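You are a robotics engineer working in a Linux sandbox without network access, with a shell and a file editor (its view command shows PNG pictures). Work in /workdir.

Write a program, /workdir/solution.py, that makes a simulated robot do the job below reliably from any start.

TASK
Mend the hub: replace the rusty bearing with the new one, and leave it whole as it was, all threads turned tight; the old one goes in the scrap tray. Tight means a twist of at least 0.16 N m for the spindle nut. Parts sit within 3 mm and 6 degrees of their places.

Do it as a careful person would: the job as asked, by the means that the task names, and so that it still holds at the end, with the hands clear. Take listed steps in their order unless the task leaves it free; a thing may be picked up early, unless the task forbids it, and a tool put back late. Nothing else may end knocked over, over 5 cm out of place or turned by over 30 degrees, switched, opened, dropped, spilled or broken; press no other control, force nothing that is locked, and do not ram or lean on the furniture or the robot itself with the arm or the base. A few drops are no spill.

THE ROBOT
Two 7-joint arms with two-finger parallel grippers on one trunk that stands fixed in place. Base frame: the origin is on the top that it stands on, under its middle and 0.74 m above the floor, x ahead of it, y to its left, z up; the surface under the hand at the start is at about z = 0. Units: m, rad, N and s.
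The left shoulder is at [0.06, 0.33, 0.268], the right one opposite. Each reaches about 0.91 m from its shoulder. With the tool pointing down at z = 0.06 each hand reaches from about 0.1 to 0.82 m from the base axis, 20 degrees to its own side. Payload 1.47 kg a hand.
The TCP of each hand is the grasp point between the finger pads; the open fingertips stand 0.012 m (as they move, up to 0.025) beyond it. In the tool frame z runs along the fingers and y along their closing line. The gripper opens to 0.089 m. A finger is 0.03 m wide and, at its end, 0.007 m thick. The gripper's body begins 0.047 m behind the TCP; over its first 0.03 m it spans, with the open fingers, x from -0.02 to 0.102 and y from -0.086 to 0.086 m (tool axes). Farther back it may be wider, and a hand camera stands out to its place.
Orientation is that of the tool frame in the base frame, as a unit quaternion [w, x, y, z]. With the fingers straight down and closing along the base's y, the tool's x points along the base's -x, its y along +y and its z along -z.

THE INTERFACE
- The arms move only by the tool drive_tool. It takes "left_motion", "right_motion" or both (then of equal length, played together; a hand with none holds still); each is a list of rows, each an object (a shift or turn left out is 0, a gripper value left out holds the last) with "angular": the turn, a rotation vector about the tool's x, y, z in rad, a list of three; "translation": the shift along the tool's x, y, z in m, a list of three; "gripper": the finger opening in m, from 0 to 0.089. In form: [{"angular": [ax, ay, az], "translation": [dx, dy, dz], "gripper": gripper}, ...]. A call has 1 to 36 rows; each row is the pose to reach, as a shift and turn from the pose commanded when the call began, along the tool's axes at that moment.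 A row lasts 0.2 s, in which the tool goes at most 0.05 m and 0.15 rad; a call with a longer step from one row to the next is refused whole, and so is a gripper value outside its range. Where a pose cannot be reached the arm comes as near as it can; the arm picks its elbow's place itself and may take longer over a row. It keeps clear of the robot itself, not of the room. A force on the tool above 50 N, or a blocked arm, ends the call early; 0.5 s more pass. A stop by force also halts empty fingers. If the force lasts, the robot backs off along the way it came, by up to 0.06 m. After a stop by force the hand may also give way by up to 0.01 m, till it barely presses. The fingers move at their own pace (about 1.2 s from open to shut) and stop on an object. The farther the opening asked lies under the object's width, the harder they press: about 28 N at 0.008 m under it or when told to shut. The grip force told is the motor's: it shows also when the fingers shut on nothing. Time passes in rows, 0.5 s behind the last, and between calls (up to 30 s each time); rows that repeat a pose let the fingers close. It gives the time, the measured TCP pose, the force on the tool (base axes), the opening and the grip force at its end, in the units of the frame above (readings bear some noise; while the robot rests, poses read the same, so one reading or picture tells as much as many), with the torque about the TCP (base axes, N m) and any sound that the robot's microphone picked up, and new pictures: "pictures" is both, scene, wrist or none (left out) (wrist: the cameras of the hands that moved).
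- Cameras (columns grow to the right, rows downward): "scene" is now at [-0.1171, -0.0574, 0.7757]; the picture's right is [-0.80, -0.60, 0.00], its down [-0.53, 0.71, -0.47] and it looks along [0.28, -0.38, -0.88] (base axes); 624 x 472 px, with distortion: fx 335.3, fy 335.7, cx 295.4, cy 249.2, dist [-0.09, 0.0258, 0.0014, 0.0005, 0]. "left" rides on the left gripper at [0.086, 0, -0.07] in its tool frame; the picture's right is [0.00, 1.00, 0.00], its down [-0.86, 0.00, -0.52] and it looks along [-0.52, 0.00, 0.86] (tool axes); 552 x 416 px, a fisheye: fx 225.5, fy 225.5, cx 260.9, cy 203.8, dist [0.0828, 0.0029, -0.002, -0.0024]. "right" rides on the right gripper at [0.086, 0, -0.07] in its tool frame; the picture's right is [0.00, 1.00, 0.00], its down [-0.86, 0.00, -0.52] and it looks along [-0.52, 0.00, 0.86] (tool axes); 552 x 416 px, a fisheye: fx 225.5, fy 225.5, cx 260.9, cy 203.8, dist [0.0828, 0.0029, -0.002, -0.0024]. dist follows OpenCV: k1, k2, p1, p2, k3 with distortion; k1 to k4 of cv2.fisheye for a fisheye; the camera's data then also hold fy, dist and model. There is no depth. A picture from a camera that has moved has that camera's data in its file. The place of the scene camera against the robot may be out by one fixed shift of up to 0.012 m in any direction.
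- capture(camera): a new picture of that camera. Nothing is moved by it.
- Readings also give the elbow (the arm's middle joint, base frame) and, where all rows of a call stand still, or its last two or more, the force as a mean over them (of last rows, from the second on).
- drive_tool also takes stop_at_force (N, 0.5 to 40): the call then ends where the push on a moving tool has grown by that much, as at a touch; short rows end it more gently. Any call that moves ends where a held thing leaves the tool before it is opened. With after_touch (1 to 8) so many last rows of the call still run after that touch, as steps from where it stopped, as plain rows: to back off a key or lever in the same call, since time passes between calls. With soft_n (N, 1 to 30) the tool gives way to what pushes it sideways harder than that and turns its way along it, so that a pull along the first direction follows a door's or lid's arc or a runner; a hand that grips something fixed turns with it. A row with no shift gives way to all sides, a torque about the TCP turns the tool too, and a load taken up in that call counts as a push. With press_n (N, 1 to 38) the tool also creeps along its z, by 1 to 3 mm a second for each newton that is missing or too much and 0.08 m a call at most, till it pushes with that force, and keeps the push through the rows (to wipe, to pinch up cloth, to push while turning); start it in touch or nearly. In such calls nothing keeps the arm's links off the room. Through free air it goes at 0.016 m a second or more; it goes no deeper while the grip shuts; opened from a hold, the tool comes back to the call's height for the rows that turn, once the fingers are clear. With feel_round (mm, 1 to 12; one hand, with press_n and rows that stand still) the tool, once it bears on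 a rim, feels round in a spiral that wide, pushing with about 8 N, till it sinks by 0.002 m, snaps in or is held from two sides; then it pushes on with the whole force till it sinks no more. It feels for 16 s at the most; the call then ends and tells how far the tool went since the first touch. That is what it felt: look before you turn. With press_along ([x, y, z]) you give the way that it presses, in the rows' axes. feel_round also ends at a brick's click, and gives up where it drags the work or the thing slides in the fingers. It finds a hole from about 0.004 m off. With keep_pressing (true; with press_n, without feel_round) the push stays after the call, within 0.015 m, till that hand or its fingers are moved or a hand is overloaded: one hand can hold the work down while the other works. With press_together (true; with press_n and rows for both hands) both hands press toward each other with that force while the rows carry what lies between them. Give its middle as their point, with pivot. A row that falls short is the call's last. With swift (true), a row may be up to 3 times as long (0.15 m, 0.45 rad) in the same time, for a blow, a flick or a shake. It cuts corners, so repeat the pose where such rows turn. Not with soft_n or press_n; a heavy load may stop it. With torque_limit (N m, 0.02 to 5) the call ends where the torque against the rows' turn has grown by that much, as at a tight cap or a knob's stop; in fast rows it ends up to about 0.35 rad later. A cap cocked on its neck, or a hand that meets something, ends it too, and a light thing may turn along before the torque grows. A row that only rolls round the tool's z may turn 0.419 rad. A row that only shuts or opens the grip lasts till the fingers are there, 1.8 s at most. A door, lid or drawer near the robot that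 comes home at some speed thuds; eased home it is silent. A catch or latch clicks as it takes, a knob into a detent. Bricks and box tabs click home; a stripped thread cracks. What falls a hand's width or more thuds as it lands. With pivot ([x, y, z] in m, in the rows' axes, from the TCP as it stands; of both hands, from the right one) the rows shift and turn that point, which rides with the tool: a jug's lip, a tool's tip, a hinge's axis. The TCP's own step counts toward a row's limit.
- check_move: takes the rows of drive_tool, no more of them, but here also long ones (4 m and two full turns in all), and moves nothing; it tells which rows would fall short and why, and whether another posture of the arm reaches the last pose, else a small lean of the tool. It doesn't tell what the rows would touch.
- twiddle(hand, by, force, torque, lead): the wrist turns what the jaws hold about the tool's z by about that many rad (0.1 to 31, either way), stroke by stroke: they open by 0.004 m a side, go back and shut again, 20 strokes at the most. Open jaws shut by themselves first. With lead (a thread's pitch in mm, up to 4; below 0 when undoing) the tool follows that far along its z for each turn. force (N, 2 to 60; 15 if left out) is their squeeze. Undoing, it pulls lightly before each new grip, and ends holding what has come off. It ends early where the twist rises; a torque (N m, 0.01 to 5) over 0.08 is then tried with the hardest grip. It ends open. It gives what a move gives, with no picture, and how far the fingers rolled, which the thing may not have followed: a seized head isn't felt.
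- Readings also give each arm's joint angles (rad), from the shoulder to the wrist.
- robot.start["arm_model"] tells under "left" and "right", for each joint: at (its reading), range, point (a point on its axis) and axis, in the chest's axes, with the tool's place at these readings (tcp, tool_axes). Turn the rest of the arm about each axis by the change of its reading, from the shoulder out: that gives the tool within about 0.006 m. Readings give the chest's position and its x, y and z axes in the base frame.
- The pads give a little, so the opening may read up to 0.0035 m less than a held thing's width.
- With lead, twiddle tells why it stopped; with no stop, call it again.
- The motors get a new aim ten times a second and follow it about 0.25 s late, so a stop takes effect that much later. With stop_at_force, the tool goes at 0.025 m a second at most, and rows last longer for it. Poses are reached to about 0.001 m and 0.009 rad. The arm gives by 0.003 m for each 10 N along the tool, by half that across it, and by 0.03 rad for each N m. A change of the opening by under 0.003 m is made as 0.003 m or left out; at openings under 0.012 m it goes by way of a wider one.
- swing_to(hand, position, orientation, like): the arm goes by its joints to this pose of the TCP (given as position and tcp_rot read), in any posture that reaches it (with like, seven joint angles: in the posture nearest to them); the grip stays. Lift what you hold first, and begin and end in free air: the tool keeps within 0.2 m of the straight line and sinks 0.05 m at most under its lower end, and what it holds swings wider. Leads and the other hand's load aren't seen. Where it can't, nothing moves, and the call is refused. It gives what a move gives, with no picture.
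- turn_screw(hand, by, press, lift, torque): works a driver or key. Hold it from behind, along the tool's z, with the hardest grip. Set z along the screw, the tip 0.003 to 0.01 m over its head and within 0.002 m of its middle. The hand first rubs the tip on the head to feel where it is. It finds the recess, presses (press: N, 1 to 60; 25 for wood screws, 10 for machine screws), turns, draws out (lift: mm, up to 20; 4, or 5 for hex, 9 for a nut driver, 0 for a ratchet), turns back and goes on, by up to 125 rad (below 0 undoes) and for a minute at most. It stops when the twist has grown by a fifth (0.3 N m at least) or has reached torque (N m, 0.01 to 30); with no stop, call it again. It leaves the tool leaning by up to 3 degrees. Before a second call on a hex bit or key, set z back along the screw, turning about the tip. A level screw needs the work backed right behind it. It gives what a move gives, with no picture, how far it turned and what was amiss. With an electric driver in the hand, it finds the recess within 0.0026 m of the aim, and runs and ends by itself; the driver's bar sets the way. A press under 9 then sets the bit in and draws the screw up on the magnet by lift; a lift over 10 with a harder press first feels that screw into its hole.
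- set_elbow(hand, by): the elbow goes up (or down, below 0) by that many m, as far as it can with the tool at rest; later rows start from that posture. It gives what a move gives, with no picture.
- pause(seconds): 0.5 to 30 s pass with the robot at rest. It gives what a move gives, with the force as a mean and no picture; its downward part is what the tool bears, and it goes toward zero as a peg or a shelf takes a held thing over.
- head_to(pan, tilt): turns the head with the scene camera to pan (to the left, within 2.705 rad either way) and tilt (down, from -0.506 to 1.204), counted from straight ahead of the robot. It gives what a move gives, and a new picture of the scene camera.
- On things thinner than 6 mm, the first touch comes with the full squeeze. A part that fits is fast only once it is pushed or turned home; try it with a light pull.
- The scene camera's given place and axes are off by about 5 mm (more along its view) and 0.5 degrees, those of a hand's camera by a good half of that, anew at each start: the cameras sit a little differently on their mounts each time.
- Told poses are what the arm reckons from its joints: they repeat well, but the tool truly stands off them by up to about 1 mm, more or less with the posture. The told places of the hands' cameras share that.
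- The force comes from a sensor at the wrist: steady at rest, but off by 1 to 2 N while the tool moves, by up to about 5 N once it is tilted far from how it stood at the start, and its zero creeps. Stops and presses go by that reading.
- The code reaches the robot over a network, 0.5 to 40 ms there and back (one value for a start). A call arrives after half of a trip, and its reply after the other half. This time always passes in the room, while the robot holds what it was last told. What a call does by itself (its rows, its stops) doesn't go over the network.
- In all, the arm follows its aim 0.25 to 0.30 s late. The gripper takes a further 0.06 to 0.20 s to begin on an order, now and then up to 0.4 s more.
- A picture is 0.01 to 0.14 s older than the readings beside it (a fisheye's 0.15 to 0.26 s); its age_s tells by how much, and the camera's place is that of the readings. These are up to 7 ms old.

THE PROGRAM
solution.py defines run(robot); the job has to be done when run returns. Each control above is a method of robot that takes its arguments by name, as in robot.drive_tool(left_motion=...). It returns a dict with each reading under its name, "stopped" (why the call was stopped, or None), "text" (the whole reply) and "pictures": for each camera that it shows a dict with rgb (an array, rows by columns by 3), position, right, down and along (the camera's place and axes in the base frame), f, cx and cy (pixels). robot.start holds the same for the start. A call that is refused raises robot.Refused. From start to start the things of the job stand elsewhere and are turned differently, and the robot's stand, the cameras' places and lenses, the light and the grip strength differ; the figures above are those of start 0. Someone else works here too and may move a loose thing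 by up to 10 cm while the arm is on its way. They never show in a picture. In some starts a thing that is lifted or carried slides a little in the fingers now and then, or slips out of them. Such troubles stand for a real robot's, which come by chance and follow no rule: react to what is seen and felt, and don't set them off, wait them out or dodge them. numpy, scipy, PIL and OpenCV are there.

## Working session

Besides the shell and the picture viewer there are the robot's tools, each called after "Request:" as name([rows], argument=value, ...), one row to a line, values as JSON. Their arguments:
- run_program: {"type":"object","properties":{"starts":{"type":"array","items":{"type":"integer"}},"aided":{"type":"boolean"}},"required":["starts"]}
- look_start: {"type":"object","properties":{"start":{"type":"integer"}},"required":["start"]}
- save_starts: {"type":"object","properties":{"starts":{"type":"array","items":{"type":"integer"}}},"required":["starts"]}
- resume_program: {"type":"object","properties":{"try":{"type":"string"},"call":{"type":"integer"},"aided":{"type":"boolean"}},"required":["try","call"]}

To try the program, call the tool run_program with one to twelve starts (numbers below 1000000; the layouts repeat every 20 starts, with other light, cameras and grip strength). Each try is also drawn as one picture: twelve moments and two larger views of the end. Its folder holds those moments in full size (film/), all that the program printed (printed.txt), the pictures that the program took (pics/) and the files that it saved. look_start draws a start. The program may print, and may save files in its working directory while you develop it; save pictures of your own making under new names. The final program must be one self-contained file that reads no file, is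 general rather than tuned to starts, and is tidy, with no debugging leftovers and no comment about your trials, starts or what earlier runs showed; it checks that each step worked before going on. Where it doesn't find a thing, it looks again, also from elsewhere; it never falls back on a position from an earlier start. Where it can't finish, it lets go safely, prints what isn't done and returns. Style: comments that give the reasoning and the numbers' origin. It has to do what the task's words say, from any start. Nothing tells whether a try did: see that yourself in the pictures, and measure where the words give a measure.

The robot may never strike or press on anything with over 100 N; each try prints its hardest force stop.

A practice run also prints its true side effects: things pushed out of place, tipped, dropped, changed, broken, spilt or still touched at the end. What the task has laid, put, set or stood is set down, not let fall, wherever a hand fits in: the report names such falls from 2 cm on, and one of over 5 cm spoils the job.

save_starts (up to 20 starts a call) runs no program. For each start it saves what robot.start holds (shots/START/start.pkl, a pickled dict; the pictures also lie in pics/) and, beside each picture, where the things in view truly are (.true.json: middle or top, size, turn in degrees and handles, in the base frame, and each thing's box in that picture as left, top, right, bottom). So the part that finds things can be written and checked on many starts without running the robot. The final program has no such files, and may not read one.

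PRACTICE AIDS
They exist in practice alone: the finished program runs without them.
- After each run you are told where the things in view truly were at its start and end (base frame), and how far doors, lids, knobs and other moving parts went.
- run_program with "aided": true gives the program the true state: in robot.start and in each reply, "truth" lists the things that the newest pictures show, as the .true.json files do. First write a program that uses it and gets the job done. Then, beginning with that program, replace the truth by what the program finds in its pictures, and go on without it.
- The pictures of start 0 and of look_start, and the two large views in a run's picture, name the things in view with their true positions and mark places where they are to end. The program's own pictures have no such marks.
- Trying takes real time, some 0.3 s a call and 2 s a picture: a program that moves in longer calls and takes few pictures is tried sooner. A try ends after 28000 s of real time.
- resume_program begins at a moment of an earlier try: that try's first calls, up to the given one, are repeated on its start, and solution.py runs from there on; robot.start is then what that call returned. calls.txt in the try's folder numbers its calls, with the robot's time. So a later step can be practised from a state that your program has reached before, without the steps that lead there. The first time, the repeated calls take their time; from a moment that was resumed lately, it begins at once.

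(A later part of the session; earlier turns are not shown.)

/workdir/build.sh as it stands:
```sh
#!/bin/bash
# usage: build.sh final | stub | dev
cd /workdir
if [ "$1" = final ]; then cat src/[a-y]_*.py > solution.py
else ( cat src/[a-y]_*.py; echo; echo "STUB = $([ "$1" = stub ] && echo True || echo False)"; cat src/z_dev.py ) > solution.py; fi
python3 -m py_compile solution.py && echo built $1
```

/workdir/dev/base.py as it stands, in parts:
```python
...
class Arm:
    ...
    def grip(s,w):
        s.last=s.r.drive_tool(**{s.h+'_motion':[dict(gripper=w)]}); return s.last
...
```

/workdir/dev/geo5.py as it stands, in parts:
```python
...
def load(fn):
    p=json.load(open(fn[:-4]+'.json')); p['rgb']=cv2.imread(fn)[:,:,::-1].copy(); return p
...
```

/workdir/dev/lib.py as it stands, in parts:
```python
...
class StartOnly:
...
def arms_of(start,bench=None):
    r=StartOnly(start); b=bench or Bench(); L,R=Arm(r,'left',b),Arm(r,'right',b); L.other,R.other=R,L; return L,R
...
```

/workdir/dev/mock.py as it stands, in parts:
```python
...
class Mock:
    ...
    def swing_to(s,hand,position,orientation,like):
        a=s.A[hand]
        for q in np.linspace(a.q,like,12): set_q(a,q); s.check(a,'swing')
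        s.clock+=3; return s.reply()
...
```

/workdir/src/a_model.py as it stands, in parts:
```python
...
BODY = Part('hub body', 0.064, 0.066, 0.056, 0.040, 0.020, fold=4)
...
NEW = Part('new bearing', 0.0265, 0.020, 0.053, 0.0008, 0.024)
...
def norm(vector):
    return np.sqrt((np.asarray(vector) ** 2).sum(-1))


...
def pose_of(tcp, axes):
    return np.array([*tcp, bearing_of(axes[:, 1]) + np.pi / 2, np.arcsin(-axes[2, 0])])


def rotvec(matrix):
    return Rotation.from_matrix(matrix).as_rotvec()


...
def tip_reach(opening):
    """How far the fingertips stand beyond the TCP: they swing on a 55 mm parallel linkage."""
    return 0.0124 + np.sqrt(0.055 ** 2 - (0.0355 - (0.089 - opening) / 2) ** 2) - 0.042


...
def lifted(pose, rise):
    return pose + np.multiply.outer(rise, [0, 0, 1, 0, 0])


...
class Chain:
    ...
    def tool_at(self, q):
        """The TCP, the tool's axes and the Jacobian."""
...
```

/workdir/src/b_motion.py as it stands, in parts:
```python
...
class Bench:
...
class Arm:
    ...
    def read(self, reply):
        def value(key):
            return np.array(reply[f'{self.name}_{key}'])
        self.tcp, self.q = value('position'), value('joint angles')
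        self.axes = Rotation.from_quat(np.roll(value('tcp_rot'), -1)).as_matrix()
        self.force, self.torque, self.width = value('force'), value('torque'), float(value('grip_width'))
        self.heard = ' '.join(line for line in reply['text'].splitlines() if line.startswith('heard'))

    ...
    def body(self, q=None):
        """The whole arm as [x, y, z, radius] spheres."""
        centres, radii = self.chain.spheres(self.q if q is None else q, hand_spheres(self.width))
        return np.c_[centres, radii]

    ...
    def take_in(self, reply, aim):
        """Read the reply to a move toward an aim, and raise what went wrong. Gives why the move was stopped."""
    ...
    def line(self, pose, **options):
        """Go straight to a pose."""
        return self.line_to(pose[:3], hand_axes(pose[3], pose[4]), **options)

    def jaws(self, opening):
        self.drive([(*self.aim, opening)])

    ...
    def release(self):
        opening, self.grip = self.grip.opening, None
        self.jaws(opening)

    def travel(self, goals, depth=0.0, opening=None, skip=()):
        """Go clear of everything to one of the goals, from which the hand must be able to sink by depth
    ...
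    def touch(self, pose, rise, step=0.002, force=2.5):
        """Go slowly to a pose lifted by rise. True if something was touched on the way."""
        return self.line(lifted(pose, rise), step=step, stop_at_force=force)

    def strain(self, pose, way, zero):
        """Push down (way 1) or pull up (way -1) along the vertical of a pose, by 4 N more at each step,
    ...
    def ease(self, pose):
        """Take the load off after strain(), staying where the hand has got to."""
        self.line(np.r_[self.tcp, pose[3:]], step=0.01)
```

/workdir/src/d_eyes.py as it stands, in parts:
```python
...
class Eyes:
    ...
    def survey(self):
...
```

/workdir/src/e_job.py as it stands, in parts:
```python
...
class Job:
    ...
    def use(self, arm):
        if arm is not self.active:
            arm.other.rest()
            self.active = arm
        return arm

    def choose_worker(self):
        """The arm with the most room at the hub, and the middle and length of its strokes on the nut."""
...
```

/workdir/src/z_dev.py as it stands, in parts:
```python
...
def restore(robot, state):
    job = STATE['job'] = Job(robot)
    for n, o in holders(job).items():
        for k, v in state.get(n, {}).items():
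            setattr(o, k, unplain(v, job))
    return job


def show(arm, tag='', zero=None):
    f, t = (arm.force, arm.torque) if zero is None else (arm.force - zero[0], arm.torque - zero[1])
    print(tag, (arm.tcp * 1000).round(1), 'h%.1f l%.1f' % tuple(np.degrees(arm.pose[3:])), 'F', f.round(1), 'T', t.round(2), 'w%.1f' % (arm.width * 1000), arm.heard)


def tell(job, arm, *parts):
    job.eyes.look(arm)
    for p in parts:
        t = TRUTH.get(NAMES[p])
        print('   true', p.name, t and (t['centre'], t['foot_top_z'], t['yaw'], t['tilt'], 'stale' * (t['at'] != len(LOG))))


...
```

```bash
cd /workdir; python3 dev/log.py 028_start11 | cut -c1-200; python3 dev/log.py 028_start11 160 194 "" 100 | cut -c1-170; python3 dev/log.py 028_start2 1 140 "take_off>close,take_off>touch" | cut -c1-130
```

```text
1:prepare, 16:strip grease cap, 36:strip nut retainer, 55:strip spindle nut, 182:strip washer
160 take_off>unscrew>stroke r [221.9 246.1 135.8] h60 l0 F [0.7 3.8 -0.4] Tz -0.04 w32.0   
161 take_off>unscrew r [221.9 246.1 135.8] h60 l0 F [1.5 6.6 -5.2] Tz -0.04 w32.0   
162 take_off>unscrew r [221.9 246.1 135.8] h60 l0 F [0.7 3.8 -0.5] Tz -0.03 w32.0   
163 take_off>unscrew>regrip>release r [221.9 245.1 135.5] h60 l0 F [-0.2 0.2 -0.3] Tz -0.01 w49.1   
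164 take_off>unscrew>regrip r [222.2 244.5 135.7] h-0 l0 F [0.0 0.2 -0.3] Tz -0.01 w49.1   
165 take_off>unscrew>regrip>close r [222.1 245.1 135.9] h-0 l-0 F [0.2 2.7 -0.6] Tz -0.02 w32.0   
166 take_off>unscrew>stroke r [221.9 246.1 136.2] h60 l-0 F [0.8 4.4 -0.3] Tz -0.04 w32.0   
167 take_off>unscrew r [221.9 246.1 136.2] h60 l-0 F [1.8 7.3 -5.1] Tz -0.01 w32.0   
168 take_off>unscrew r [221.9 246.1 136.2] h60 l-0 F [0.8 3.8 -0.3] Tz -0.01 w32.0   
169 take_off>unscrew>regrip>release r [222.0 245.0 135.9] h60 l-0 F [0.0 0.4 -0.2] Tz 0.00 w49.1   
170 take_off>unscrew>regrip r [222.4 245.1 135.9] h-0 l0 F [0.0 -0.1 -0.3] Tz -0.01 w49.1   
171 take_off>unscrew>regrip>close r [222.4 245.2 135.9] h-0 l0 F [0.0 0.0 -0.3] Tz -0.01 w32.0   
172 take_off>unscrew>stroke r [221.8 245.7 136.4] h60 l-0 F [0.1 3.0 -0.3] Tz -0.01 w32.0   
173 take_off>unscrew r [221.7 244.5 139.2] h60 l-0 F [0.2 -0.1 -1.2] Tz -0.01 w32.0   
174 take_off>draw_off>touch r [221.9 245.0 148.9] h60 l-0 F [-0.4 -0.1 -1.4] Tz -0.01 w32.0   
175 take_off>check_grip capture
176 park>travel r [129.6 89.0 68.0] h90 l0 F [-0.7 0.0 -1.1] Tz -0.01 w32.0   
177 park capture
178 park>set_down r [129.9 88.8 43.2] h90 l0 F [0.2 0.0 -0.6] Tz -0.01 w32.0   
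179 park>set_down>touch r [129.5 89.3 27.9] h90 l0 F [-0.2 0.3 -0.1] Tz -0.01 w32.0 STOP  
180 park>set_down>release r [129.5 89.2 27.9] h90 l0 F [-0.2 0.0 -0.4] Tz 0.00 w49.1   
181 park>set_down r [130.5 88.6 51.2] h90 l0 F [-0.2 -0.1 -0.4] Tz -0.02 w49.1   
182 take_off>over_spindle>travel r [222.5 244.5 160.2] h45 l-0 F [-0.3 0.0 -0.7] Tz 0.00 w60.5   
183 take_off>check_top capture
184 take_off r [222.4 244.3 160.7] h45 l-0 F [-0.1 -0.1 -0.5] Tz -0.01 w60.5   
185 take_off>touch r [222.4 244.3 120.8] h45 l-0 F [-0.3 0.1 -0.4] Tz -0.01 w60.5   
186 take_off>close r [222.7 244.7 124.2] h45 l-0 F [-0.2 -0.3 0.1] Tz -0.01 w34.0 stopped in row 1 (right hand): the held thing left the tool; the comma  
187 take_off>close r [222.8 245.2 124.1] h45 l-0 F [0.3 -2.2 4.0] Tz 0.00 w34.4   
188 take_off>close r [222.7 245.0 124.1] h45 l-0 F [-0.1 0.0 -0.7] Tz -0.02 w59.9   
189 recover r [222.7 245.7 170.2] h45 l-0 F [0.0 -0.1 -0.2] Tz -0.02 w59.9   
190 take_off>over_spindle>travel r [222.8 245.9 161.2] h45 l-0 F [0.0 0.0 -0.6] Tz -0.01 w59.9   
191 take_off>check_top capture
192 take_off r [222.5 245.1 161.3] h45 l-0 F [0.1 -0.1 -0.6] Tz -0.01 w59.9   
193 take_off>touch r [222.3 245.2 120.5] h45 l-0 F [0.5 0.0 -0.5] Tz -0.01 w59.9   
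194 take_off>close r [223.6 245.7 124.1] h45 l-0 F [0.8 -1.1 4.8] Tz -0.01 w34.4   
21 take_off>touch l [222.1 -154.8 103.6] h-75 l0 F [-0.5 0.1 0.3] Tz 0.01 w69.9   
22 take_off>close l [222.2 -154.8 104.7] h-75 l-0 F [-1.3 0.3 0.7] Tz 0.00 w55.5   
41 take_off>touch l [222.3 -154.0 128.3] h-75 l-0 F [0.0 0.0 0.4] Tz 0.00 w57.4   
42 take_off>close l [221.7 -153.9 129.4] h-75 l-0 F [-1.7 0.0 0.5] Tz 0.00 w41.4   
58 take_off>touch l [221.3 -154.2 128.7] h240 l0 F [0.1 -0.1 0.5] Tz 0.00 w48.6   
59 take_off>close l [222.0 -154.6 129.9] h240 l0 F [2.1 -1.3 0.4] Tz 0.00 w31.9   
129 take_off>touch l [222.5 -153.6 120.6] h-75 l-0 F [0.1 -0.1 0.5] Tz 0.00 w60.4   
130 take_off>close l [222.5 -153.6 120.6] h-75 l-0 F [0.0 -0.1 0.5] Tz 0.01 w44.1   
```

```bash
cd /workdir; cat > dev/t3.py <<'EOF'
import pickle,glob,sys,collections,numpy as np
out=collections.defaultdict(list)
for d in sorted(glob.glob(f'/workdir/runs/{sys.argv[1]}*')):
    L=pickle.load(open(d+'/log.pkl','rb'))['log']
    for i,e in enumerate(L):
        if 'close' in e['where'] and 'regrip' not in e['where'] and 'close' not in L[i-1]['where'] and 'reply' in e:
            h='left' if 'left_motion' in e['kw'] else 'right'; a,b=L[i-1]['reply'],e['reply']
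            out[e['step']].append(f"{d.split('start')[1]}:{a[h+'_position'][2]*1000:.1f}{(b[h+'_position'][2]-a[h+'_position'][2])*1000:+.1f}w{b[h+'_grip_width']*1000:.1f}")
for k,v in out.items(): print(k,' '.join(v))
EOF
python3 dev/t3.py 028; python3 - <<'EOF'
import pickle,glob
for d in sorted(glob.glob('/workdir/runs/028*')):
    L=pickle.load(open(d+'/log.pkl','rb'))['log']
    for i,e in enumerate(L,1):
        if 'recover' in e['where'] and 'recover' not in L[i-2]['where']:
            p=L[i-2]; r=p.get('reply')
            if r and 'out of reach' not in r['text'] and 'close' not in p['where']:
                h=p['kw'].get('hand') or ('left' if 'left_motion' in p['kw'] else 'right')
                print(d[-7:],i-1,e['step'],p['where'][1:4],r[h+'_position'],r[h+'_grip_width'],r['stopped'],[l for l in r['text'].split('\n') if l.startswith('heard')])
EOF
```

```text
strip grease cap 1:103.8+0.0w56.0 10:103.9+0.4w55.7 11:103.8+0.3w56.0 12:103.5+1.1w55.6 13:103.7+0.3w55.6 14:103.7+0.3w55.5 2:103.6+1.1w55.5 3:103.3+0.4w55.7 5:103.6+0.2w55.7 6:104.4+0.2w55.7 8:103.9+0.0w55.6 9:103.7+0.1w55.6
strip nut retainer 1:129.2+0.4w41.6 10:128.9+1.2w42.7 11:129.4-0.1w41.6 12:128.8+0.2w42.8 13:128.1+0.1w41.6 14:128.9+0.1w42.9 2:128.3+1.1w41.4 3:129.3+0.2w42.9 5:129.8+0.0w41.5 6:128.7+0.1w42.9 8:128.5+0.1w41.6 9:128.8+0.1w42.8
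strip spindle nut 1:129.1-0.2w32.0 10:129.6+0.5w31.9 11:128.7+0.0w32.0 12:129.1+0.2w32.0 12:128.5+1.0w32.0 13:129.5+0.4w32.1 14:128.7+0.2w32.1 2:128.7+1.2w31.9 3:129.3-0.2w31.9 5:129.3+0.4w31.9 6:129.6-0.2w31.9 8:127.8+0.0w32.0 9:128.4+0.0w32.0
strip washer 1:120.9+0.1w44.0 10:120.3+0.0w45.6 11:120.8+3.4w34.0 11:120.5+3.6w34.4 11:120.4+3.9w34.0 11:120.6+3.7w34.0 12:120.7+0.2w45.6 13:120.5+0.1w44.0 14:120.5+0.1w45.6 2:120.6+0.0w44.1 3:120.6+0.0w45.5 5:120.4+0.0w44.1 6:120.4+0.3w45.5 8:120.0-0.1w44.5 9:119.2+0.2w45.6
strip outer bearing 1:110.2+0.2w42.8 10:110.8+0.2w42.5 12:111.7+0.3w42.3 13:111.5+0.5w42.4 14:112.4+0.4w42.3 2:111.5+0.2w42.6 3:111.1+0.6w42.5 5:111.2+0.2w42.3 6:110.2+0.1w42.5 8:111.4+0.1w42.4 9:111.3+0.1w42.4
strip hub body 1:81.2+1.1w56.0 10:81.6+0.1w55.9 12:80.0+0.9w55.9 13:82.8+0.9w55.9 14:81.7+0.1w56.1 2:81.4+0.4w55.9 3:82.1+0.8w56.1 5:82.9+0.4w56.0 6:82.0+0.1w56.1 8:81.7+0.0w56.0 9:82.3-0.1w56.0
strip spacer 1:80.8+0.1w37.6 10:80.9+0.1w37.2 12:80.5-0.1w37.2 13:81.4-0.2w37.3 14:80.4+0.0w37.2 2:80.3+0.0w37.2 3:80.1-0.2w37.2 5:80.9-0.1w37.1 6:80.9-0.1w37.2 8:80.2+0.0w37.2 9:80.1+1.0w37.2
scrap 1:43.4+0.4w52.4 10:44.4-0.1w52.3 12:44.0+0.3w52.4 12:23.5+0.0w52.4 13:44.4+0.2w52.4 14:43.9+0.1w52.5 14:23.3+0.1w52.8 2:44.7+0.1w52.4 3:44.3+0.1w52.8 3:22.7+1.1w52.4 5:44.2+0.2w52.5 6:44.4+0.1w52.8 6:44.2+0.0w52.8 8:44.0+0.1w52.8 9:44.2-0.2w52.8 9:22.9+0.2w52.4
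refit new bearing 1:28.1-0.1w52.4 10:26.9+0.3w52.1 12:27.3+0.2w52.9 13:26.1+0.0w52.9 13:27.5+0.1w52.4 14:27.4+0.2w52.8 2:27.4+0.0w52.4 3:28.6+0.1w52.8 5:27.5+0.0w51.9 9:27.7+0.0w52.0
refit spacer 1:36.0-0.1w37.2 10:40.1+0.2w37.7 10:35.9-0.1w37.2 12:37.2-1.0w37.2 13:35.9+0.3w37.3 14:37.0+0.1w37.5 2:35.8+0.0w37.6 3:36.4+0.0w37.2 5:37.1-0.1w37.1 9:36.4+0.1w37.2
refit hub body 1:62.3-0.1w56.0 10:61.8+0.0w55.9 12:61.9+0.1w55.9 13:63.0+0.5w55.9 14:62.1+0.0w56.1 2:62.4+0.0w55.9 3:61.6+0.7w56.1 5:61.5+0.5w56.0 9:61.3+0.0w56.0 9:62.0+0.1w56.0
refit outer bearing 1:36.7+0.0w42.8 10:37.2+0.1w42.7 12:36.5-0.1w42.3 13:36.8+0.2w42.9 14:37.7+0.1w42.3 2:37.3+0.0w42.9 3:37.9+0.1w42.9 5:37.3+0.1w42.9 9:38.0+0.4w42.0 9:37.6+0.0w30.8 9:37.7-0.1w30.8 9:37.8+0.0w30.8
refit washer 1:24.2+0.1w45.6 10:24.7+0.0w45.6 13:24.6+0.2w45.6 14:24.4+0.1w45.6 14:24.0+0.0w45.6 2:24.7+0.1w44.1 3:24.4+0.0w45.5 5:23.6+0.0w44.1
refit spindle nut 1:27.9+0.0w32.0 10:28.5+0.0w31.9 14:27.7+0.2w32.1 2:27.5+0.1w31.9 3:28.1+0.1w31.9 5:28.2-0.1w31.9
refit nut retainer 1:25.3+0.0w41.6 10:24.9-0.1w41.5 14:24.6+0.0w41.7 2:24.5+0.0w42.9 3:25.1+0.0w42.9 5:24.0+0.1w42.9
refit grease cap 1:29.6+0.1w55.6 10:29.3+0.1w55.2 14:30.4+0.1w55.2 2:30.2+0.1w55.9 3:29.7+0.2w55.2 5:30.6+0.2w55.1
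_start1 620 refit hub body ['refit', 'put_on', 'draw_off'] [0.1258, 0.192, 0.1835] 0.056 None []
_start1 936 refit hub body ['refit', 'put_on', 'draw_off'] [0.1245, 0.1929, 0.1868] 0.056 None []
start12 108 strip spindle nut ['strip', 'take_off', 'draw_off'] [0.2687, -0.2422, 0.1701] 0.0163 stopped in row 2 (left hand): the held thing left the tool; the commanded pose is now the measured one []Traceback (most recent call last):
  File "<stdin>", line 9, in <module>
KeyError: 'right_position'
```

```bash
cd /workdir; python3 dev/log.py 028_start12 92 109 "" 60 | cut -c1-140 | sed 's/take_off>//'; echo; python3 dev/log.py 028_start6 199 213 "" 60 | cut -c1-150| sed 's/take_off>//'; echo; python3 dev/log.py 028_start14 | tr ',' '\n' | grep -A1 "refit washer"
```

```text
92 unscrew>regrip l [267.4 -235.4 133.3] h225 l-0 F [-0.3 0.3 -0.1] Tz 0.00 w49.1   
93 unscrew>regrip>close l [267.0 -235.2 134.4] h225 l0 F [-1.7 1.8 0.6] Tz -0.01 w32.0   
94 unscrew>stroke l [265.8 -235.4 135.2] h-15 l0 F [-3.9 3.3 2.7] Tz -0.05 w32.0   
95 unscrew l [265.8 -235.4 135.2] h-15 l0 F [-2.8 0.9 -2.1] Tz -0.04 w32.0   
96 draw_off>touch l [265.8 -235.4 135.2] h-15 l0 F [-2.4 1.6 -0.2] Tz -0.02 w32.0 STOP  
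97 draw_off>strain l [265.8 -235.4 135.2] h-15 l0 F [-4.2 0.5 -4.1] Tz 0.02 w32.0   
98 draw_off>strain l [265.8 -235.4 135.2] h-15 l0 F [-3.6 -0.5 -7.8] Tz 0.00 w32.0   
99 draw_off>strain l [265.8 -235.5 135.2] h-15 l0 F [-2.8 -0.5 -11.3] Tz 0.00 w32.0   
100 draw_off>strain l [265.8 -235.5 135.2] h-15 l0 F [-2.5 0.1 -15.0] Tz -0.02 w32.0   
101 draw_off>strain l [265.8 -235.5 135.2] h-15 l0 F [-2.8 1.0 -19.0] Tz -0.02 w32.0   
102 draw_off>strain l [265.8 -235.5 135.2] h-15 l0 F [-3.2 2.6 -25.3] Tz -0.02 w32.0   
103 draw_off>strain l [265.9 -235.5 135.3] h-15 l0 F [-3.7 3.1 -29.0] Tz -0.02 w32.0   
104 draw_off>strain l [265.8 -235.4 135.4] h-15 l0 F [-2.5 0.2 -32.0] Tz -0.01 w32.0   
105 draw_off>strain l [265.9 -235.5 135.5] h-15 l0 F [-2.8 1.6 -31.9] Tz -0.02 w32.0   
106 draw_off>strain l [265.8 -235.6 135.6] h-15 l0 F [-1.3 1.1 -31.9] Tz -0.04 w32.0   
107 draw_off>strain l [266.1 -235.7 135.9] h-15 l0 F [0.0 -0.5 -32.6] Tz -0.03 w32.0   
108 draw_off>strain l [268.7 -242.2 170.1] h-15 l-1 F [-0.2 0.4 -0.8] Tz 0.00 w16.3 stopped in row 2 (left hand): the held thing le
109 recover l [268.6 -242.6 170.1] h-15 l-1 F [0.3 -0.1 -0.1] Tz -0.02 w43.5   

199 scrap>draw_off>strain l [200.6 -169.6 44.6] h-45 l36 F [-1.9 1.6 -5.1] Tz -0.06 w52.8   
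200 scrap>draw_off>strain l [200.6 -169.6 44.6] h-45 l36 F [-1.8 2.4 -9.3] Tz 0.00 w52.8   
201 scrap>draw_off>strain l [200.9 -170.4 50.7] h-45 l36 F [-2.9 8.2 -3.7] Tz -0.03 w52.8   
202 scrap>draw_off>touch l [200.7 -170.4 57.4] h-45 l36 F [-1.7 4.1 -3.1] Tz -0.06 w52.8   
203 scrap>draw_off>touch l [201.3 -170.7 133.4] h-45 l36 F [-0.3 -0.1 -0.5] Tz 0.00 w40.7 stopped in row 21 (left hand): the held thing left 
204 recover l [201.3 -170.6 133.4] h-45 l36 F [-0.3 -0.1 -0.7] Tz 0.00 w64.9   
205 recover l [201.7 -170.3 170.5] h-45 l36 F [-0.1 0.2 -1.4] Tz 0.02 w64.9   
206 scrap>over_spindle>travel l [201.9 -170.0 140.6] h-45 l36 F [-0.9 0.5 -0.6] Tz 0.00 w67.5   
207 scrap>check_top capture
208 scrap>take_off l [200.7 -169.9 140.5] h-45 l36 F [-0.7 0.3 -0.3] Tz 0.00 w67.5   
209 scrap>touch l [201.6 -169.9 44.2] h-45 l36 F [-0.6 0.4 -0.3] Tz 0.02 w67.5   
210 scrap>close l [201.5 -170.1 44.2] h-45 l36 F [-1.0 -0.3 -0.2] Tz 0.09 w52.8   
211 scrap>draw_off>touch l [201.5 -170.0 44.5] h-45 l36 F [-1.0 0.6 0.3] Tz -0.01 w52.8 STOP  
212 scrap>draw_off>strain l [201.4 -170.0 44.6] h-45 l35 F [1.0 -2.5 -5.1] Tz -0.05 w52.8   
213 scrap>draw_off>strain l [201.0 -170.5 46.6] h-45 l36 F [-0.1 2.8 -5.7] Tz -0.02 w52.8   

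 367:refit washer
 395:refit spindle nut
```

```bash
cd /workdir; cat > dev/slip.py <<'EOF'
import pickle,glob,sys,numpy as np
for d in sorted(glob.glob(f'/workdir/runs/{sys.argv[1]}*')):
    L=pickle.load(open(d+'/log.pkl','rb'))['log']
    for i,e in enumerate(L,1):
        if 'recover' in e['where'] and 'recover' not in L[i-2]['where']:
            p=L[i-2]; r=p.get('reply')
            if r and p['call']!='capture' and 'out of reach' not in r['text'] and 'close' not in p['where']:
                h=p['kw'].get('hand') or ('left' if 'left_motion' in p['kw'] else 'right'); g=p['state'][h]['grip']
                if not g or (r[h+'_grip_width']>0.048 and 'left the' not in (r['stopped'] or '')): continue
                nxt=[x for x in L[i-1:] if x['call']=='capture'][:1]
                th=[(t['centre'],t['tilt']) for x in nxt for t in x['reply'].get('truth',[]) if all(w in t['name'] for w in g[1].split())]
                print(d[-7:],i-1,e['step'],p['where'][2:5],'from',np.round(p['state'][h]['tcp'],3),'at',r[h+'_position'],r[h+'_grip_width'],(r['stopped'] or '')[:50],[l for l in r['text'].split('\n') if l.startswith('heard')],th)
EOF
python3 dev/slip.py 028
```

```text
start12 108 strip spindle nut ['take_off', 'draw_off', 'strain'] from [ 0.266 -0.236  0.136] at [0.2687, -0.2422, 0.1701] 0.0163 stopped in row 2 (left hand): the held thing left  [] [([0.267, -0.236, 0.113], 0)]
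start14 375 refit washer ['put_on', 'over_spindle', 'travel'] from [0.441 0.191 0.045] at [0.4409, 0.1915, 0.0494] 0.0336 stopped in row 1 (left hand): the held thing left  [] [([0.441, 0.191, 0.003], 0)]
_start6 203 scrap ['take_off', 'draw_off', 'touch'] from [ 0.201 -0.17   0.057] at [0.2013, -0.1707, 0.1334] 0.0407 stopped in row 21 (left hand): the held thing left [] [([0.195, -0.163, 0.045], 10)]
_start9 266 refit hub body ['fetch', 'pick', 'line'] from [ 0.072 -0.148  0.061] at [0.0716, -0.1472, 0.0808] 0.0488 stopped in row 3 (left hand): the held thing left  [] [([0.072, -0.147, 0.033], 0)]
_start9 292 refit outer bearing ['put_on', 'over_spindle', 'travel'] from [0.144 0.011 0.058] at [0.2669, -0.236, 0.1615] 0.0308 stopped in row 16 (left hand): the held thing left [] [([0.287, -0.088, 0.02], 74)]
```

```bash
cd /workdir; cat > dev/e20.py <<'EOF'
def experiment(job, robot):
    arm = job.worker; arm.read(robot.start); arm.aim = arm.tcp, arm.axes
    pose = arm.grip.pose(job.bench.hub, BODY.seat, arm.pose[3]); zero = np.array([-0.6, 0.5, -5.4])
    print('seat', pose[2])
    for k, push in enumerate(arm.strain(pose, 1, zero)):
        print('%.1f:%.0f' % (arm.tcp[2] * 1000, push), end=' ')
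        if push > 30 or k > 12: break
    arm.ease(pose); print(); show(arm); tell(job, arm, BODY, NEW)
    arm.release(); tell(job, arm, BODY, NEW)
    arm.line(lifted(pose, 0.04)); arm.jaws(0.043); zero = arm.force
    pose[2] = BODY.seat + BODY.height + tip_reach(0.043)
    arm.touch(pose, -0.004); print('top', pose[2])
    for k, push in enumerate(arm.strain(pose, 1, zero)):
        print('%.1f:%.0f' % (arm.tcp[2] * 1000, push), end=' ')
        if push > 36 or k > 12: break
    arm.ease(pose); print(); show(arm); arm.line(lifted(pose, 0.04)); tell(job, arm, BODY, NEW)
EOF
python3 dev/resume.py 028_start1 330 dev/e20.py
```

```text
built stub
```

Request:
resume_program(try="028_start1", call=330, aided=true)

```text
start 1: the program ran to its end; ended at 604 s after 39 calls; force stops 0; side effects: none; picture: runs/029_start1/film.png
truly, at the start (base frame, m): new bearing middle [0.232, 0.187, 0.01], turned -1.0 degrees; alloy hub body middle [0.122, 0.195, 0.053], turned -90.0 degrees; grease cap middle [0.122, 0.195, 0.102], turned -90.0 degrees; scrap tray top [0.221, -0.112, 0.004], turned -56.0 degrees; trailer hub leaflet middle [0.463, 0.246, 0.133], turned -78.0 degrees; scrap tray middle [0.221, -0.112, 0.015], turned -56.0 degrees
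truly, at the end (base frame, m): new bearing middle [0.122, 0.195, 0.034], turned 14.0 degrees; copper spacer sleeve middle [0.122, 0.195, 0.059], turned 103.0 degrees; alloy hub body middle [0.122, 0.195, 0.053], turned -90.0 degrees; small outer bearing middle [0.126, 0.086, 0.011], turned -105.0 degrees; thick spindle washer middle [0.318, 0.007, 0.003], turned -75.0 degrees; spindle nut middle [0.24, 0.04, 0.007], turned -90.0 degrees; blue nut retainer middle [0.014, 0.167, 0.007], turned 165.0 degrees; grease cap middle [0.159, 0.008, 0.028], turned -75.0 degrees; rusty bearing middle [0.221, -0.112, 0.014], turned -74.0 degrees; scrap tray top [0.221, -0.112, 0.004], turned -56.0 degrees; trailer hub leaflet middle [0.463, 0.246, 0.133], turned -78.0 degrees; scrap tray middle [0.221, -0.112, 0.015], turned -56.0 degrees
seat 0.08201395160225576
89.2:5 89.1:9 89.0:12 88.7:17 88.7:19 87.2:22 86.2:23 84.1:23 81.5:23 79.4:23 76.4:23 73.8:24 72.0:23 69.0:25 
 [122.1 194.6  69. ] h-0.2 l-0.0 F [-0.7  0.7 -2.5] T [-0.02 -0.12 -0.03] w56.0 
   true hub body ([0.123, 0.195, 0.056], [0.021, 0.09], -90.0, 1, '')
   true new bearing ([0.122, 0.195, 0.034], [0.024, 0.044], 14.0, 0, '')
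   true hub body ([0.123, 0.195, 0.056], [0.021, 0.09], -90.0, 1, '')
   true new bearing ([0.122, 0.195, 0.034], [0.024, 0.044], 14.0, 0, '')
top 0.10996071321407139
112.5:3 112.2:7 112.1:12 112.1:14 111.6:17 108.6:17 109.4:24 109.4:26 109.2:31 109.2:34 107.5:36 103.7:30 107.7:45 
 [120.9 196.1 109.2] h-0.0 l-0.1 F [-0.8  1.6  4. ] T [-0.14 -0.15 -0.02] w43.2 
   true hub body ([0.122, 0.195, 0.053], [0.02, 0.086], -90.0, 0, '')
   true new bearing ([0.122, 0.195, 0.034], [0.024, 0.044], 14.0, 0, '')
calls 39 clock None cpu 1 step None
```

```bash
cd /workdir; cat > dev/ref2.py <<'EOF'
exec(open('/workdir/dev/lib.py').read())
STUB=False
exec(open('/workdir/src/z_dev.py').read())
for d in sorted(glob.glob(f'/workdir/runs/{sys.argv[1]}*')):
    D=pickle.load(open(d+'/log.pkl','rb')); L=D['log']; least=(1,)
    for i,e in enumerate(L):
        r=e.get('reply')
        if r is None or e['call'] not in('drive_tool','swing_to') or 'state' not in e: continue
        if i%3 and 'out of reach' not in r['text']: continue
        if 'j' not in globals() or j.run!=d: j=restore(StartOnly(D['start']),e['state']); j.run=d
        for a in j.arms: a.read(r)
        kw=e['kw']; h=kw.get('hand') or ('left' if 'left_motion' in kw else 'right'); a=j.arms[h=='right']
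        s,b=a.body(),a.other.body(); g=norm(s[:,None,:3]-b[:,:3])-s[:,None,3]-b[:,3]; lk=np.r_[a.chain.link_of,np.full(40,7)]
        ks=np.dstack(np.unravel_index(np.argsort(g.ravel())[:40],g.shape))[0]; pairs={}
        for k in ks: pairs.setdefault((int(lk[k[0]]),int(lk[k[1]])),(round(g[tuple(k)]*1000),int(k[0]),int(k[1])))
        if 'out of reach' in r['text']: print(d[-7:],i+1,list(pairs.items())[:3],s[ks[0][0]].round(3),b[ks[0][1]].round(3),a.other.q[[0,2]].round(1))
        elif g.min()<least[0]: least=(g.min(),i+1,list(pairs.items())[:2])
    print(d[-7:],'least ok',least[1:])
print(len(a.chain.link_of),a.chain.link_of)
EOF
python3 dev/ref2.py 028
```

```text
_start1 least ok (316, [((7, 2), (19, 61, 9)), ((6, 2), (20, 37, 11))])
start10 190 [((6, 2), (42, 37, 14)), ((7, 2), (49, 61, 13)), ((7, 1), (56, 59, 6))] [ 0.185 -0.279  0.438  0.042] [ 0.06  -0.329  0.435  0.05 ] [ 1.2 -2.4]
start10 192 [((6, 2), (41, 37, 14)), ((7, 2), (49, 61, 13)), ((7, 1), (54, 59, 6))] [ 0.184 -0.281  0.435  0.042] [ 0.06  -0.329  0.435  0.05 ] [ 1.2 -2.4]
start10 194 [((6, 2), (41, 37, 14)), ((7, 2), (48, 61, 13)), ((7, 1), (54, 59, 6))] [ 0.184 -0.281  0.437  0.042] [ 0.06  -0.329  0.435  0.05 ] [ 1.2 -2.4]
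start10 202 [((6, 2), (39, 37, 13)), ((7, 1), (39, 61, 6)), ((6, 1), (44, 39, 6))] [ 0.183 -0.288  0.374  0.042] [ 0.06  -0.329  0.39   0.05 ] [ 1.2 -2.4]
start10 204 [((7, 1), (39, 61, 6)), ((6, 2), (39, 37, 13)), ((6, 1), (44, 39, 6))] [ 0.184 -0.288  0.276  0.044] [ 0.06  -0.33   0.268  0.048] [ 1.2 -2.4]
start10 206 [((7, 1), (39, 61, 6)), ((6, 2), (39, 37, 13)), ((6, 1), (44, 39, 6))] [ 0.184 -0.288  0.276  0.044] [ 0.06  -0.33   0.268  0.048] [ 1.2 -2.4]
start10 least ok (289, [((7, 2), (31, 61, 9)), ((6, 2), (31, 37, 11))])
start11 least ok (52, [((6, 2), (22, 37, 9)), ((6, 1), (40, 36, 8))])
start12 least ok (175, [((6, 2), (26, 37, 9)), ((6, 1), (39, 37, 8))])
start13 least ok (175, [((6, 2), (39, 38, 9)), ((7, 2), (53, 61, 9))])
start14 least ok (31, [((6, 2), (20, 38, 9)), ((6, 1), (27, 38, 8))])
_start2 least ok (421, [((7, 2), (34, 61, 9)), ((6, 2), (36, 37, 11))])
_start3 least ok (301, [((7, 2), (20, 61, 9)), ((6, 2), (22, 37, 11))])
_start5 least ok (187, [((7, 0), (43, 56, 2)), ((7, 1), (49, 59, 4))])
_start6 least ok (118, [((6, 1), (42, 35, 6)), ((7, 0), (49, 59, 3))])
_start8 48 [((6, 2), (40, 37, 14)), ((7, 1), (42, 49, 6)), ((7, 2), (48, 61, 13))] [ 0.187 -0.294  0.435  0.042] [ 0.06  -0.33   0.435  0.05 ] [ 1.2 -2.4]
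_start8 50 [((7, 1), (39, 61, 5)), ((6, 1), (40, 38, 6)), ((7, 0), (43, 49, 3))] [ 0.186 -0.298  0.215  0.044] [ 0.06  -0.33   0.229  0.048] [ 1.2 -2.4]
_start8 52 [((7, 1), (39, 61, 5)), ((6, 1), (40, 39, 5)), ((7, 0), (44, 49, 3))] [ 0.186 -0.299  0.215  0.044] [ 0.06  -0.33   0.229  0.048] [ 1.2 -2.4]
_start8 least ok (178, [((7, 2), (31, 61, 9)), ((6, 2), (32, 37, 11))])
_start9 least ok (268, [((7, 2), (39, 61, 9)), ((6, 2), (40, 37, 11))])
40 [0 0 0 0 1 1 1 1 1 2 2 2 2 2 2 2 3 3 3 3 3 4 4 4 4 4 4 4 4 5 5 5 5 5 6 6 6
 6 6 6]
```

```bash
cd /workdir; cat > dev/ref3.py <<'EOF'
exec(open('/workdir/dev/lib.py').read())
res=[]
for d in sorted(glob.glob(f'/workdir/runs/{sys.argv[1]}*')):
    D=pickle.load(open(d+'/log.pkl','rb')); L=D['log']; b=Bench(); A=arms_of(D['start'],b); ok=[]; no=[]
    for i,e in enumerate(L):
        r=e.get('reply')
        if r is None or e['call'] not in('drive_tool','swing_to'): continue
        for a in A: a.read(r)
        kw=e['kw']; h=kw.get('hand') or ('left' if 'left_motion' in kw else 'right'); a=A[h=='right']
        zs=np.array([-0.35,-0.3,-0.25,-0.2,-0.15,-0.1,-0.05,0]); P=a.tcp+zs[:,None]*a.axes[:,2]
        if abs(a.other.q[1])>0.02: continue
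        dist=norm(P[:,:2]-a.other.chain.base)
        (no if 'out of reach' in r['text'] else ok).append((dist.round(3),i+1,a.pose.round(2)))
    m=min(ok,key=lambda x:x[0][1:5].min()); print(d[-7:],'ok',m[0],m[2]); 
    for n in no: print('     no',n[0],n[2])
EOF
python3 dev/ref3.py 028
```

```text
_start1 ok [0.143 0.144 0.144 0.144 0.145 0.145 0.146 0.146] [ 0.12  0.2   0.15 -0.   -0.  ]
start10 ok [0.073 0.105 0.137 0.168 0.2   0.232 0.263 0.295] [ 0.35 -0.26  0.03  3.4   0.69]
     no [0.135 0.135 0.135 0.135 0.135 0.135 0.135 0.135] [ 0.18 -0.28  0.19  0.4   0.  ]
     no [0.134 0.134 0.134 0.134 0.134 0.135 0.135 0.135] [ 0.18 -0.28  0.19  0.4  -0.  ]
     no [0.134 0.134 0.134 0.134 0.134 0.135 0.135 0.135] [ 0.18 -0.28  0.19  0.4  -0.  ]
     no [0.131 0.131 0.131 0.131 0.131 0.131 0.131 0.131] [ 0.18 -0.29  0.13  0.53  0.  ]
     no [0.131 0.131 0.131 0.131 0.131 0.131 0.131 0.131] [ 0.18 -0.29  0.13  0.53  0.  ]
     no [0.131 0.131 0.131 0.131 0.131 0.131 0.131 0.131] [ 0.18 -0.29  0.13  0.53  0.  ]
start11 ok [0.162 0.162 0.162 0.162 0.162 0.162 0.162 0.163] [ 0.08  0.17  0.07 -0.52 -0.  ]
start12 ok [0.153 0.153 0.153 0.154 0.154 0.154 0.154 0.155] [ 0.11 -0.18  0.11  0.52 -0.  ]
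start13 ok [0.16  0.157 0.153 0.15  0.147 0.143 0.14  0.136] [0.19 0.28 0.13 1.02 0.02]
start14 ok [0.137 0.137 0.138 0.138 0.138 0.138 0.138 0.138] [ 0.2  -0.34  0.03 -0.53 -0.  ]
_start2 ok [0.194 0.194 0.194 0.194 0.195 0.195 0.195 0.195] [ 0.08 -0.14  0.11  3.4   0.  ]
_start3 ok [0.146 0.146 0.147 0.147 0.147 0.147 0.147 0.147] [ 0.01 -0.19  0.07  2.36 -0.  ]
_start5 ok [0.146 0.146 0.146 0.146 0.145 0.145 0.145 0.145] [ 0.14  0.21  0.04  0.   -0.  ]
_start6 ok [0.134 0.135 0.136 0.137 0.138 0.138 0.139 0.14 ] [ 0.2  -0.29  0.13 -0.43 -0.02]
_start8 ok [0.13  0.13  0.13  0.13  0.13  0.129 0.129 0.129] [ 0.19 -0.3   0.11 -0.06  0.  ]
     no [0.132 0.132 0.131 0.131 0.131 0.131 0.131 0.131] [ 0.19 -0.29  0.19 -0.31  0.  ]
     no [0.13  0.13  0.129 0.129 0.129 0.129 0.129 0.129] [ 0.18 -0.3   0.07 -0.06  0.  ]
     no [0.13  0.13  0.129 0.129 0.129 0.129 0.129 0.129] [ 0.19 -0.3   0.07 -0.03  0.  ]
_start9 ok [0.115 0.144 0.173 0.203 0.232 0.261 0.29  0.32 ] [ 0.24 -0.06  0.03  4.19  0.63]
```

```bash
cd /workdir; cat > dev/e21.py <<'EOF'
def experiment(job, robot):
    job.eyes.survey(); job.choose_worker(); arm = job.use(job.worker)
    def go(q):
        tcp, axes, _ = arm.chain.tool_at(np.array(q))
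        try:
            r = robot.swing_to(hand=arm.name, position=tcp.tolist(), orientation=np.roll(Rotation.from_matrix(axes).as_quat(), 1).tolist(), like=list(map(float, q)))
            arm.take_in(r, (tcp, axes)); return 'ok%.2f' % np.abs(arm.q - q).max()
        except robot.Refused as e:
            return 'NO'
    arm.travel(np.array([[*job.bench.hub, 0.2, -0.78, 0.62]]))
    for a, b in (([1.14, 0.72, 0.06, 1.13, 0.21, 1.86, 0.42], [1.38, 1.22, -0.19, 0.64, -0.35, 0.88, -2.14]),):
        a, b = np.array(a), np.array(b)
        print('start', go(a))
        P = arm.chain.tool_at(np.linspace(a, b, 9))[0]; print(P.round(2).tolist())
        tcp, axes, _ = arm.chain.tool_at(b); o, R = arm.aim
        print(robot.check_move(left_motion=[dict(translation=((tcp - o) @ R).tolist(), angular=rotvec(R.T @ axes).tolist())])['text'][:400])
        for n in (1, 2, 4, 8):
            res = []
            for q in np.linspace(a, b, n + 1)[1:]:
                res.append(go(q))
                if res[-1] == 'NO': break
            print(n, res, arm.q.round(2))
            if res[-1] != 'NO': break
            for q in np.linspace(arm.q, a, 4)[1:]: go(q)
        print('back', go(a))
EOF
python3 dev/resume.py 028_start6 0 dev/e21.py
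```

```text
built stub
```

Request:
run_program(starts=[6], aided=true)

```text
start 6: the program ran to its end; ended at 32 s after 14 calls; force stops 0; side effects: none; picture: runs/030_start6/film.png
truly, at the start (base frame, m): new bearing middle [0.222, -0.303, 0.01], turned 20.0 degrees; alloy hub body middle [0.196, -0.165, 0.053], turned -45.0 degrees; grease cap middle [0.196, -0.165, 0.102], turned -45.0 degrees; scrap tray top [0.351, -0.442, 0.004], turned -74.0 degrees; trailer hub leaflet middle [0.414, -0.031, 0.133], turned -28.0 degrees; scrap tray middle [0.351, -0.442, 0.015], turned -74.0 degrees
truly, at the end (base frame, m): new bearing middle [0.222, -0.303, 0.01], turned 20.0 degrees; alloy hub body middle [0.196, -0.165, 0.053], turned -45.0 degrees; grease cap middle [0.196, -0.165, 0.102], turned -45.0 degrees; scrap tray top [0.351, -0.442, 0.004], turned -74.0 degrees; trailer hub leaflet middle [0.414, -0.031, 0.133], turned -28.0 degrees; scrap tray middle [0.351, -0.442, 0.015], turned -74.0 degrees
start ok0.01
[[0.2, -0.17, 0.19], [0.23, -0.2, 0.17], [0.26, -0.23, 0.15], [0.29, -0.27, 0.13], [0.31, -0.3, 0.12], [0.33, -0.33, 0.11], [0.34, -0.37, 0.11], [0.35, -0.4, 0.12], [0.34, -0.44, 0.12]]
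left hand would fall short: row 1 (row 1: the arm is stretched; short by 0.277 m and 2.583 rad; another posture of the arm reaches the last pose)
1 ['ok0.06'] [ 1.36  1.22 -0.13  0.63 -0.41  0.89 -2.13]
back ok0.01
calls 14 clock 31.6 cpu 4 step None
```

```bash
cd /workdir; cat > dev/e21.py <<'EOF'
def experiment(job, robot):
    arm = job.worker; arm.read(robot.start); arm.aim = arm.tcp, arm.axes
    def go(q):
        tcp, axes, _ = arm.chain.tool_at(np.array(q))
        try:
            r = robot.swing_to(hand=arm.name, position=tcp.tolist(), orientation=np.roll(Rotation.from_matrix(axes).as_quat(), 1).tolist(), like=list(map(float, q)))
            arm.take_in(r, (tcp, axes)); return 'ok%.2f' % np.abs(arm.q - q).max()
        except robot.Refused as e:
            return 'NO'
    a = arm.q
    for b in ([1.38, 1.22, -0.19, 0.64, -0.35, 0.88, -2.14], GOAL, [1.21, 0.84, -0.3, 1.56, -0.38, 0.25, -2.25]):
        b = np.array(b); print('goal', b.round(3), pose_of(*arm.chain.tool_at(b)[:2]).round(3))
        if b[5] < 0.5: b[1] -= 0.15
        for n in (1, 2, 4, 8):
            res = []
            for q in np.linspace(a, b, n + 1)[1:]:
                res.append(go(q))
                if res[-1] == 'NO': break
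            print(n, res, arm.q.round(2))
            print('   back', [go(q) for q in np.linspace(arm.q, a, 5)[1:]] if res[0] != 'NO' else '')
            if res[-1] != 'NO': break
EOF
python3 - <<'EOF'
import pickle
L=pickle.load(open('/workdir/runs/028_start6/log.pkl','rb'))['log']
print(L[218]['kw']); open('/workdir/dev/e21.py','a').write(f"GOAL={L[218]['kw']['like']}\n")
EOF
python3 dev/resume.py 028_start6 218 dev/e21.py
```

```text
{'hand': 'left', 'position': [0.3382442514486132, -0.4378049970108646, 0.12106167745914287], 'orientation': [0.29466401576771356, 0.2464820652928328, 0.9198835902138147, -0.07895498563084537], 'like': [1.3814674230574056, 1.222415409323918, -0.18953329129421076, 0.6394755652400125, -0.3484888389165213, 0.8797122268579078, -2.141546114575056]}
built stub
```

Request:
resume_program(try="028_start6", call=218, aided=true)

```text
start 6: the program ran to its end; ended at 455 s after 37 calls; force stops 0; side effects: th worn is still touched; picture: runs/031_start6/film.png
truly, at the start (base frame, m): new bearing middle [0.222, -0.303, 0.01], turned 20.0 degrees; alloy hub body middle [0.196, -0.165, 0.053], turned -45.0 degrees; grease cap middle [0.196, -0.165, 0.102], turned -45.0 degrees; scrap tray top [0.351, -0.442, 0.004], turned -74.0 degrees; trailer hub leaflet middle [0.414, -0.031, 0.133], turned -28.0 degrees; scrap tray middle [0.351, -0.442, 0.015], turned -74.0 degrees
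truly, at the end (base frame, m): new bearing middle [0.222, -0.303, 0.01], turned 20.0 degrees; copper spacer sleeve middle [0.487, -0.241, 0.015], turned -44.0 degrees; alloy hub body middle [0.007, -0.176, 0.033], turned 46.0 degrees; small outer bearing middle [0.154, 0.063, 0.011], turned -149.0 degrees; thick spindle washer middle [0.409, 0.175, 0.003], turned 46.0 degrees; spindle nut middle [0.201, -0.369, 0.007], turned 0.0 degrees; blue nut retainer middle [0.329, -0.162, 0.007], turned 51.0 degrees; grease cap middle [0.119, -0.034, 0.028], turned 17.0 degrees; rusty bearing middle [0.194, -0.164, 0.19], turned -37.0 degrees; scrap tray top [0.351, -0.442, 0.004], turned -74.0 degrees; trailer hub leaflet middle [0.414, -0.031, 0.133], turned -28.0 degrees; scrap tray middle [0.351, -0.442, 0.015], turned -74.0 degrees
goal [ 1.38  1.22 -0.19  0.64 -0.35  0.88 -2.14] [ 0.34  -0.437  0.123  2.621  0.622]
1 ['NO'] [1.14 0.72 0.06 1.13 0.21 1.86 0.42]
   back 
2 ['ok0.04', 'NO'] [ 1.24  0.96 -0.02  0.9  -0.11  1.36 -0.84]
   back ['ok0.02', 'ok0.02', 'ok0.06', 'ok0.01']
4 ['ok0.01', 'ok0.03', 'ok0.03', 'ok0.10'] [ 1.35  1.23 -0.1   0.62 -0.45  0.9  -2.12]
   back ['ok0.01', 'ok0.03', 'ok0.01', 'ok0.01']
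goal [ 1.381  1.222 -0.19   0.639 -0.348  0.88  -2.142] [ 0.338 -0.438  0.121  2.618  0.62 ]
1 ['NO'] [1.15 0.72 0.05 1.13 0.21 1.86 0.42]
   back 
2 ['ok0.04', 'NO'] [ 1.24  0.98 -0.02  0.88 -0.11  1.38 -0.85]
   back ['ok0.02', 'ok0.02', 'ok0.06', 'ok0.00']
4 ['ok0.01', 'ok0.02', 'ok0.03', 'ok0.01'] [ 1.38  1.22 -0.18  0.64 -0.36  0.88 -2.14]
   back ['ok0.02', 'ok0.02', 'ok0.02', 'ok0.01']
goal [ 1.21  0.84 -0.3   1.56 -0.38  0.25 -2.25] [ 0.486 -0.264  0.063  2.625  0.614]
1 ['NO'] [1.15 0.72 0.05 1.13 0.22 1.86 0.42]
   back 
2 ['ok0.05', 'ok0.02'] [ 1.23  0.69 -0.32  1.57 -0.36  0.24 -2.27]
   back ['ok0.04', 'ok0.03', 'ok0.01', 'ok0.01']
calls 37 clock 454.7 cpu 1 step None
```

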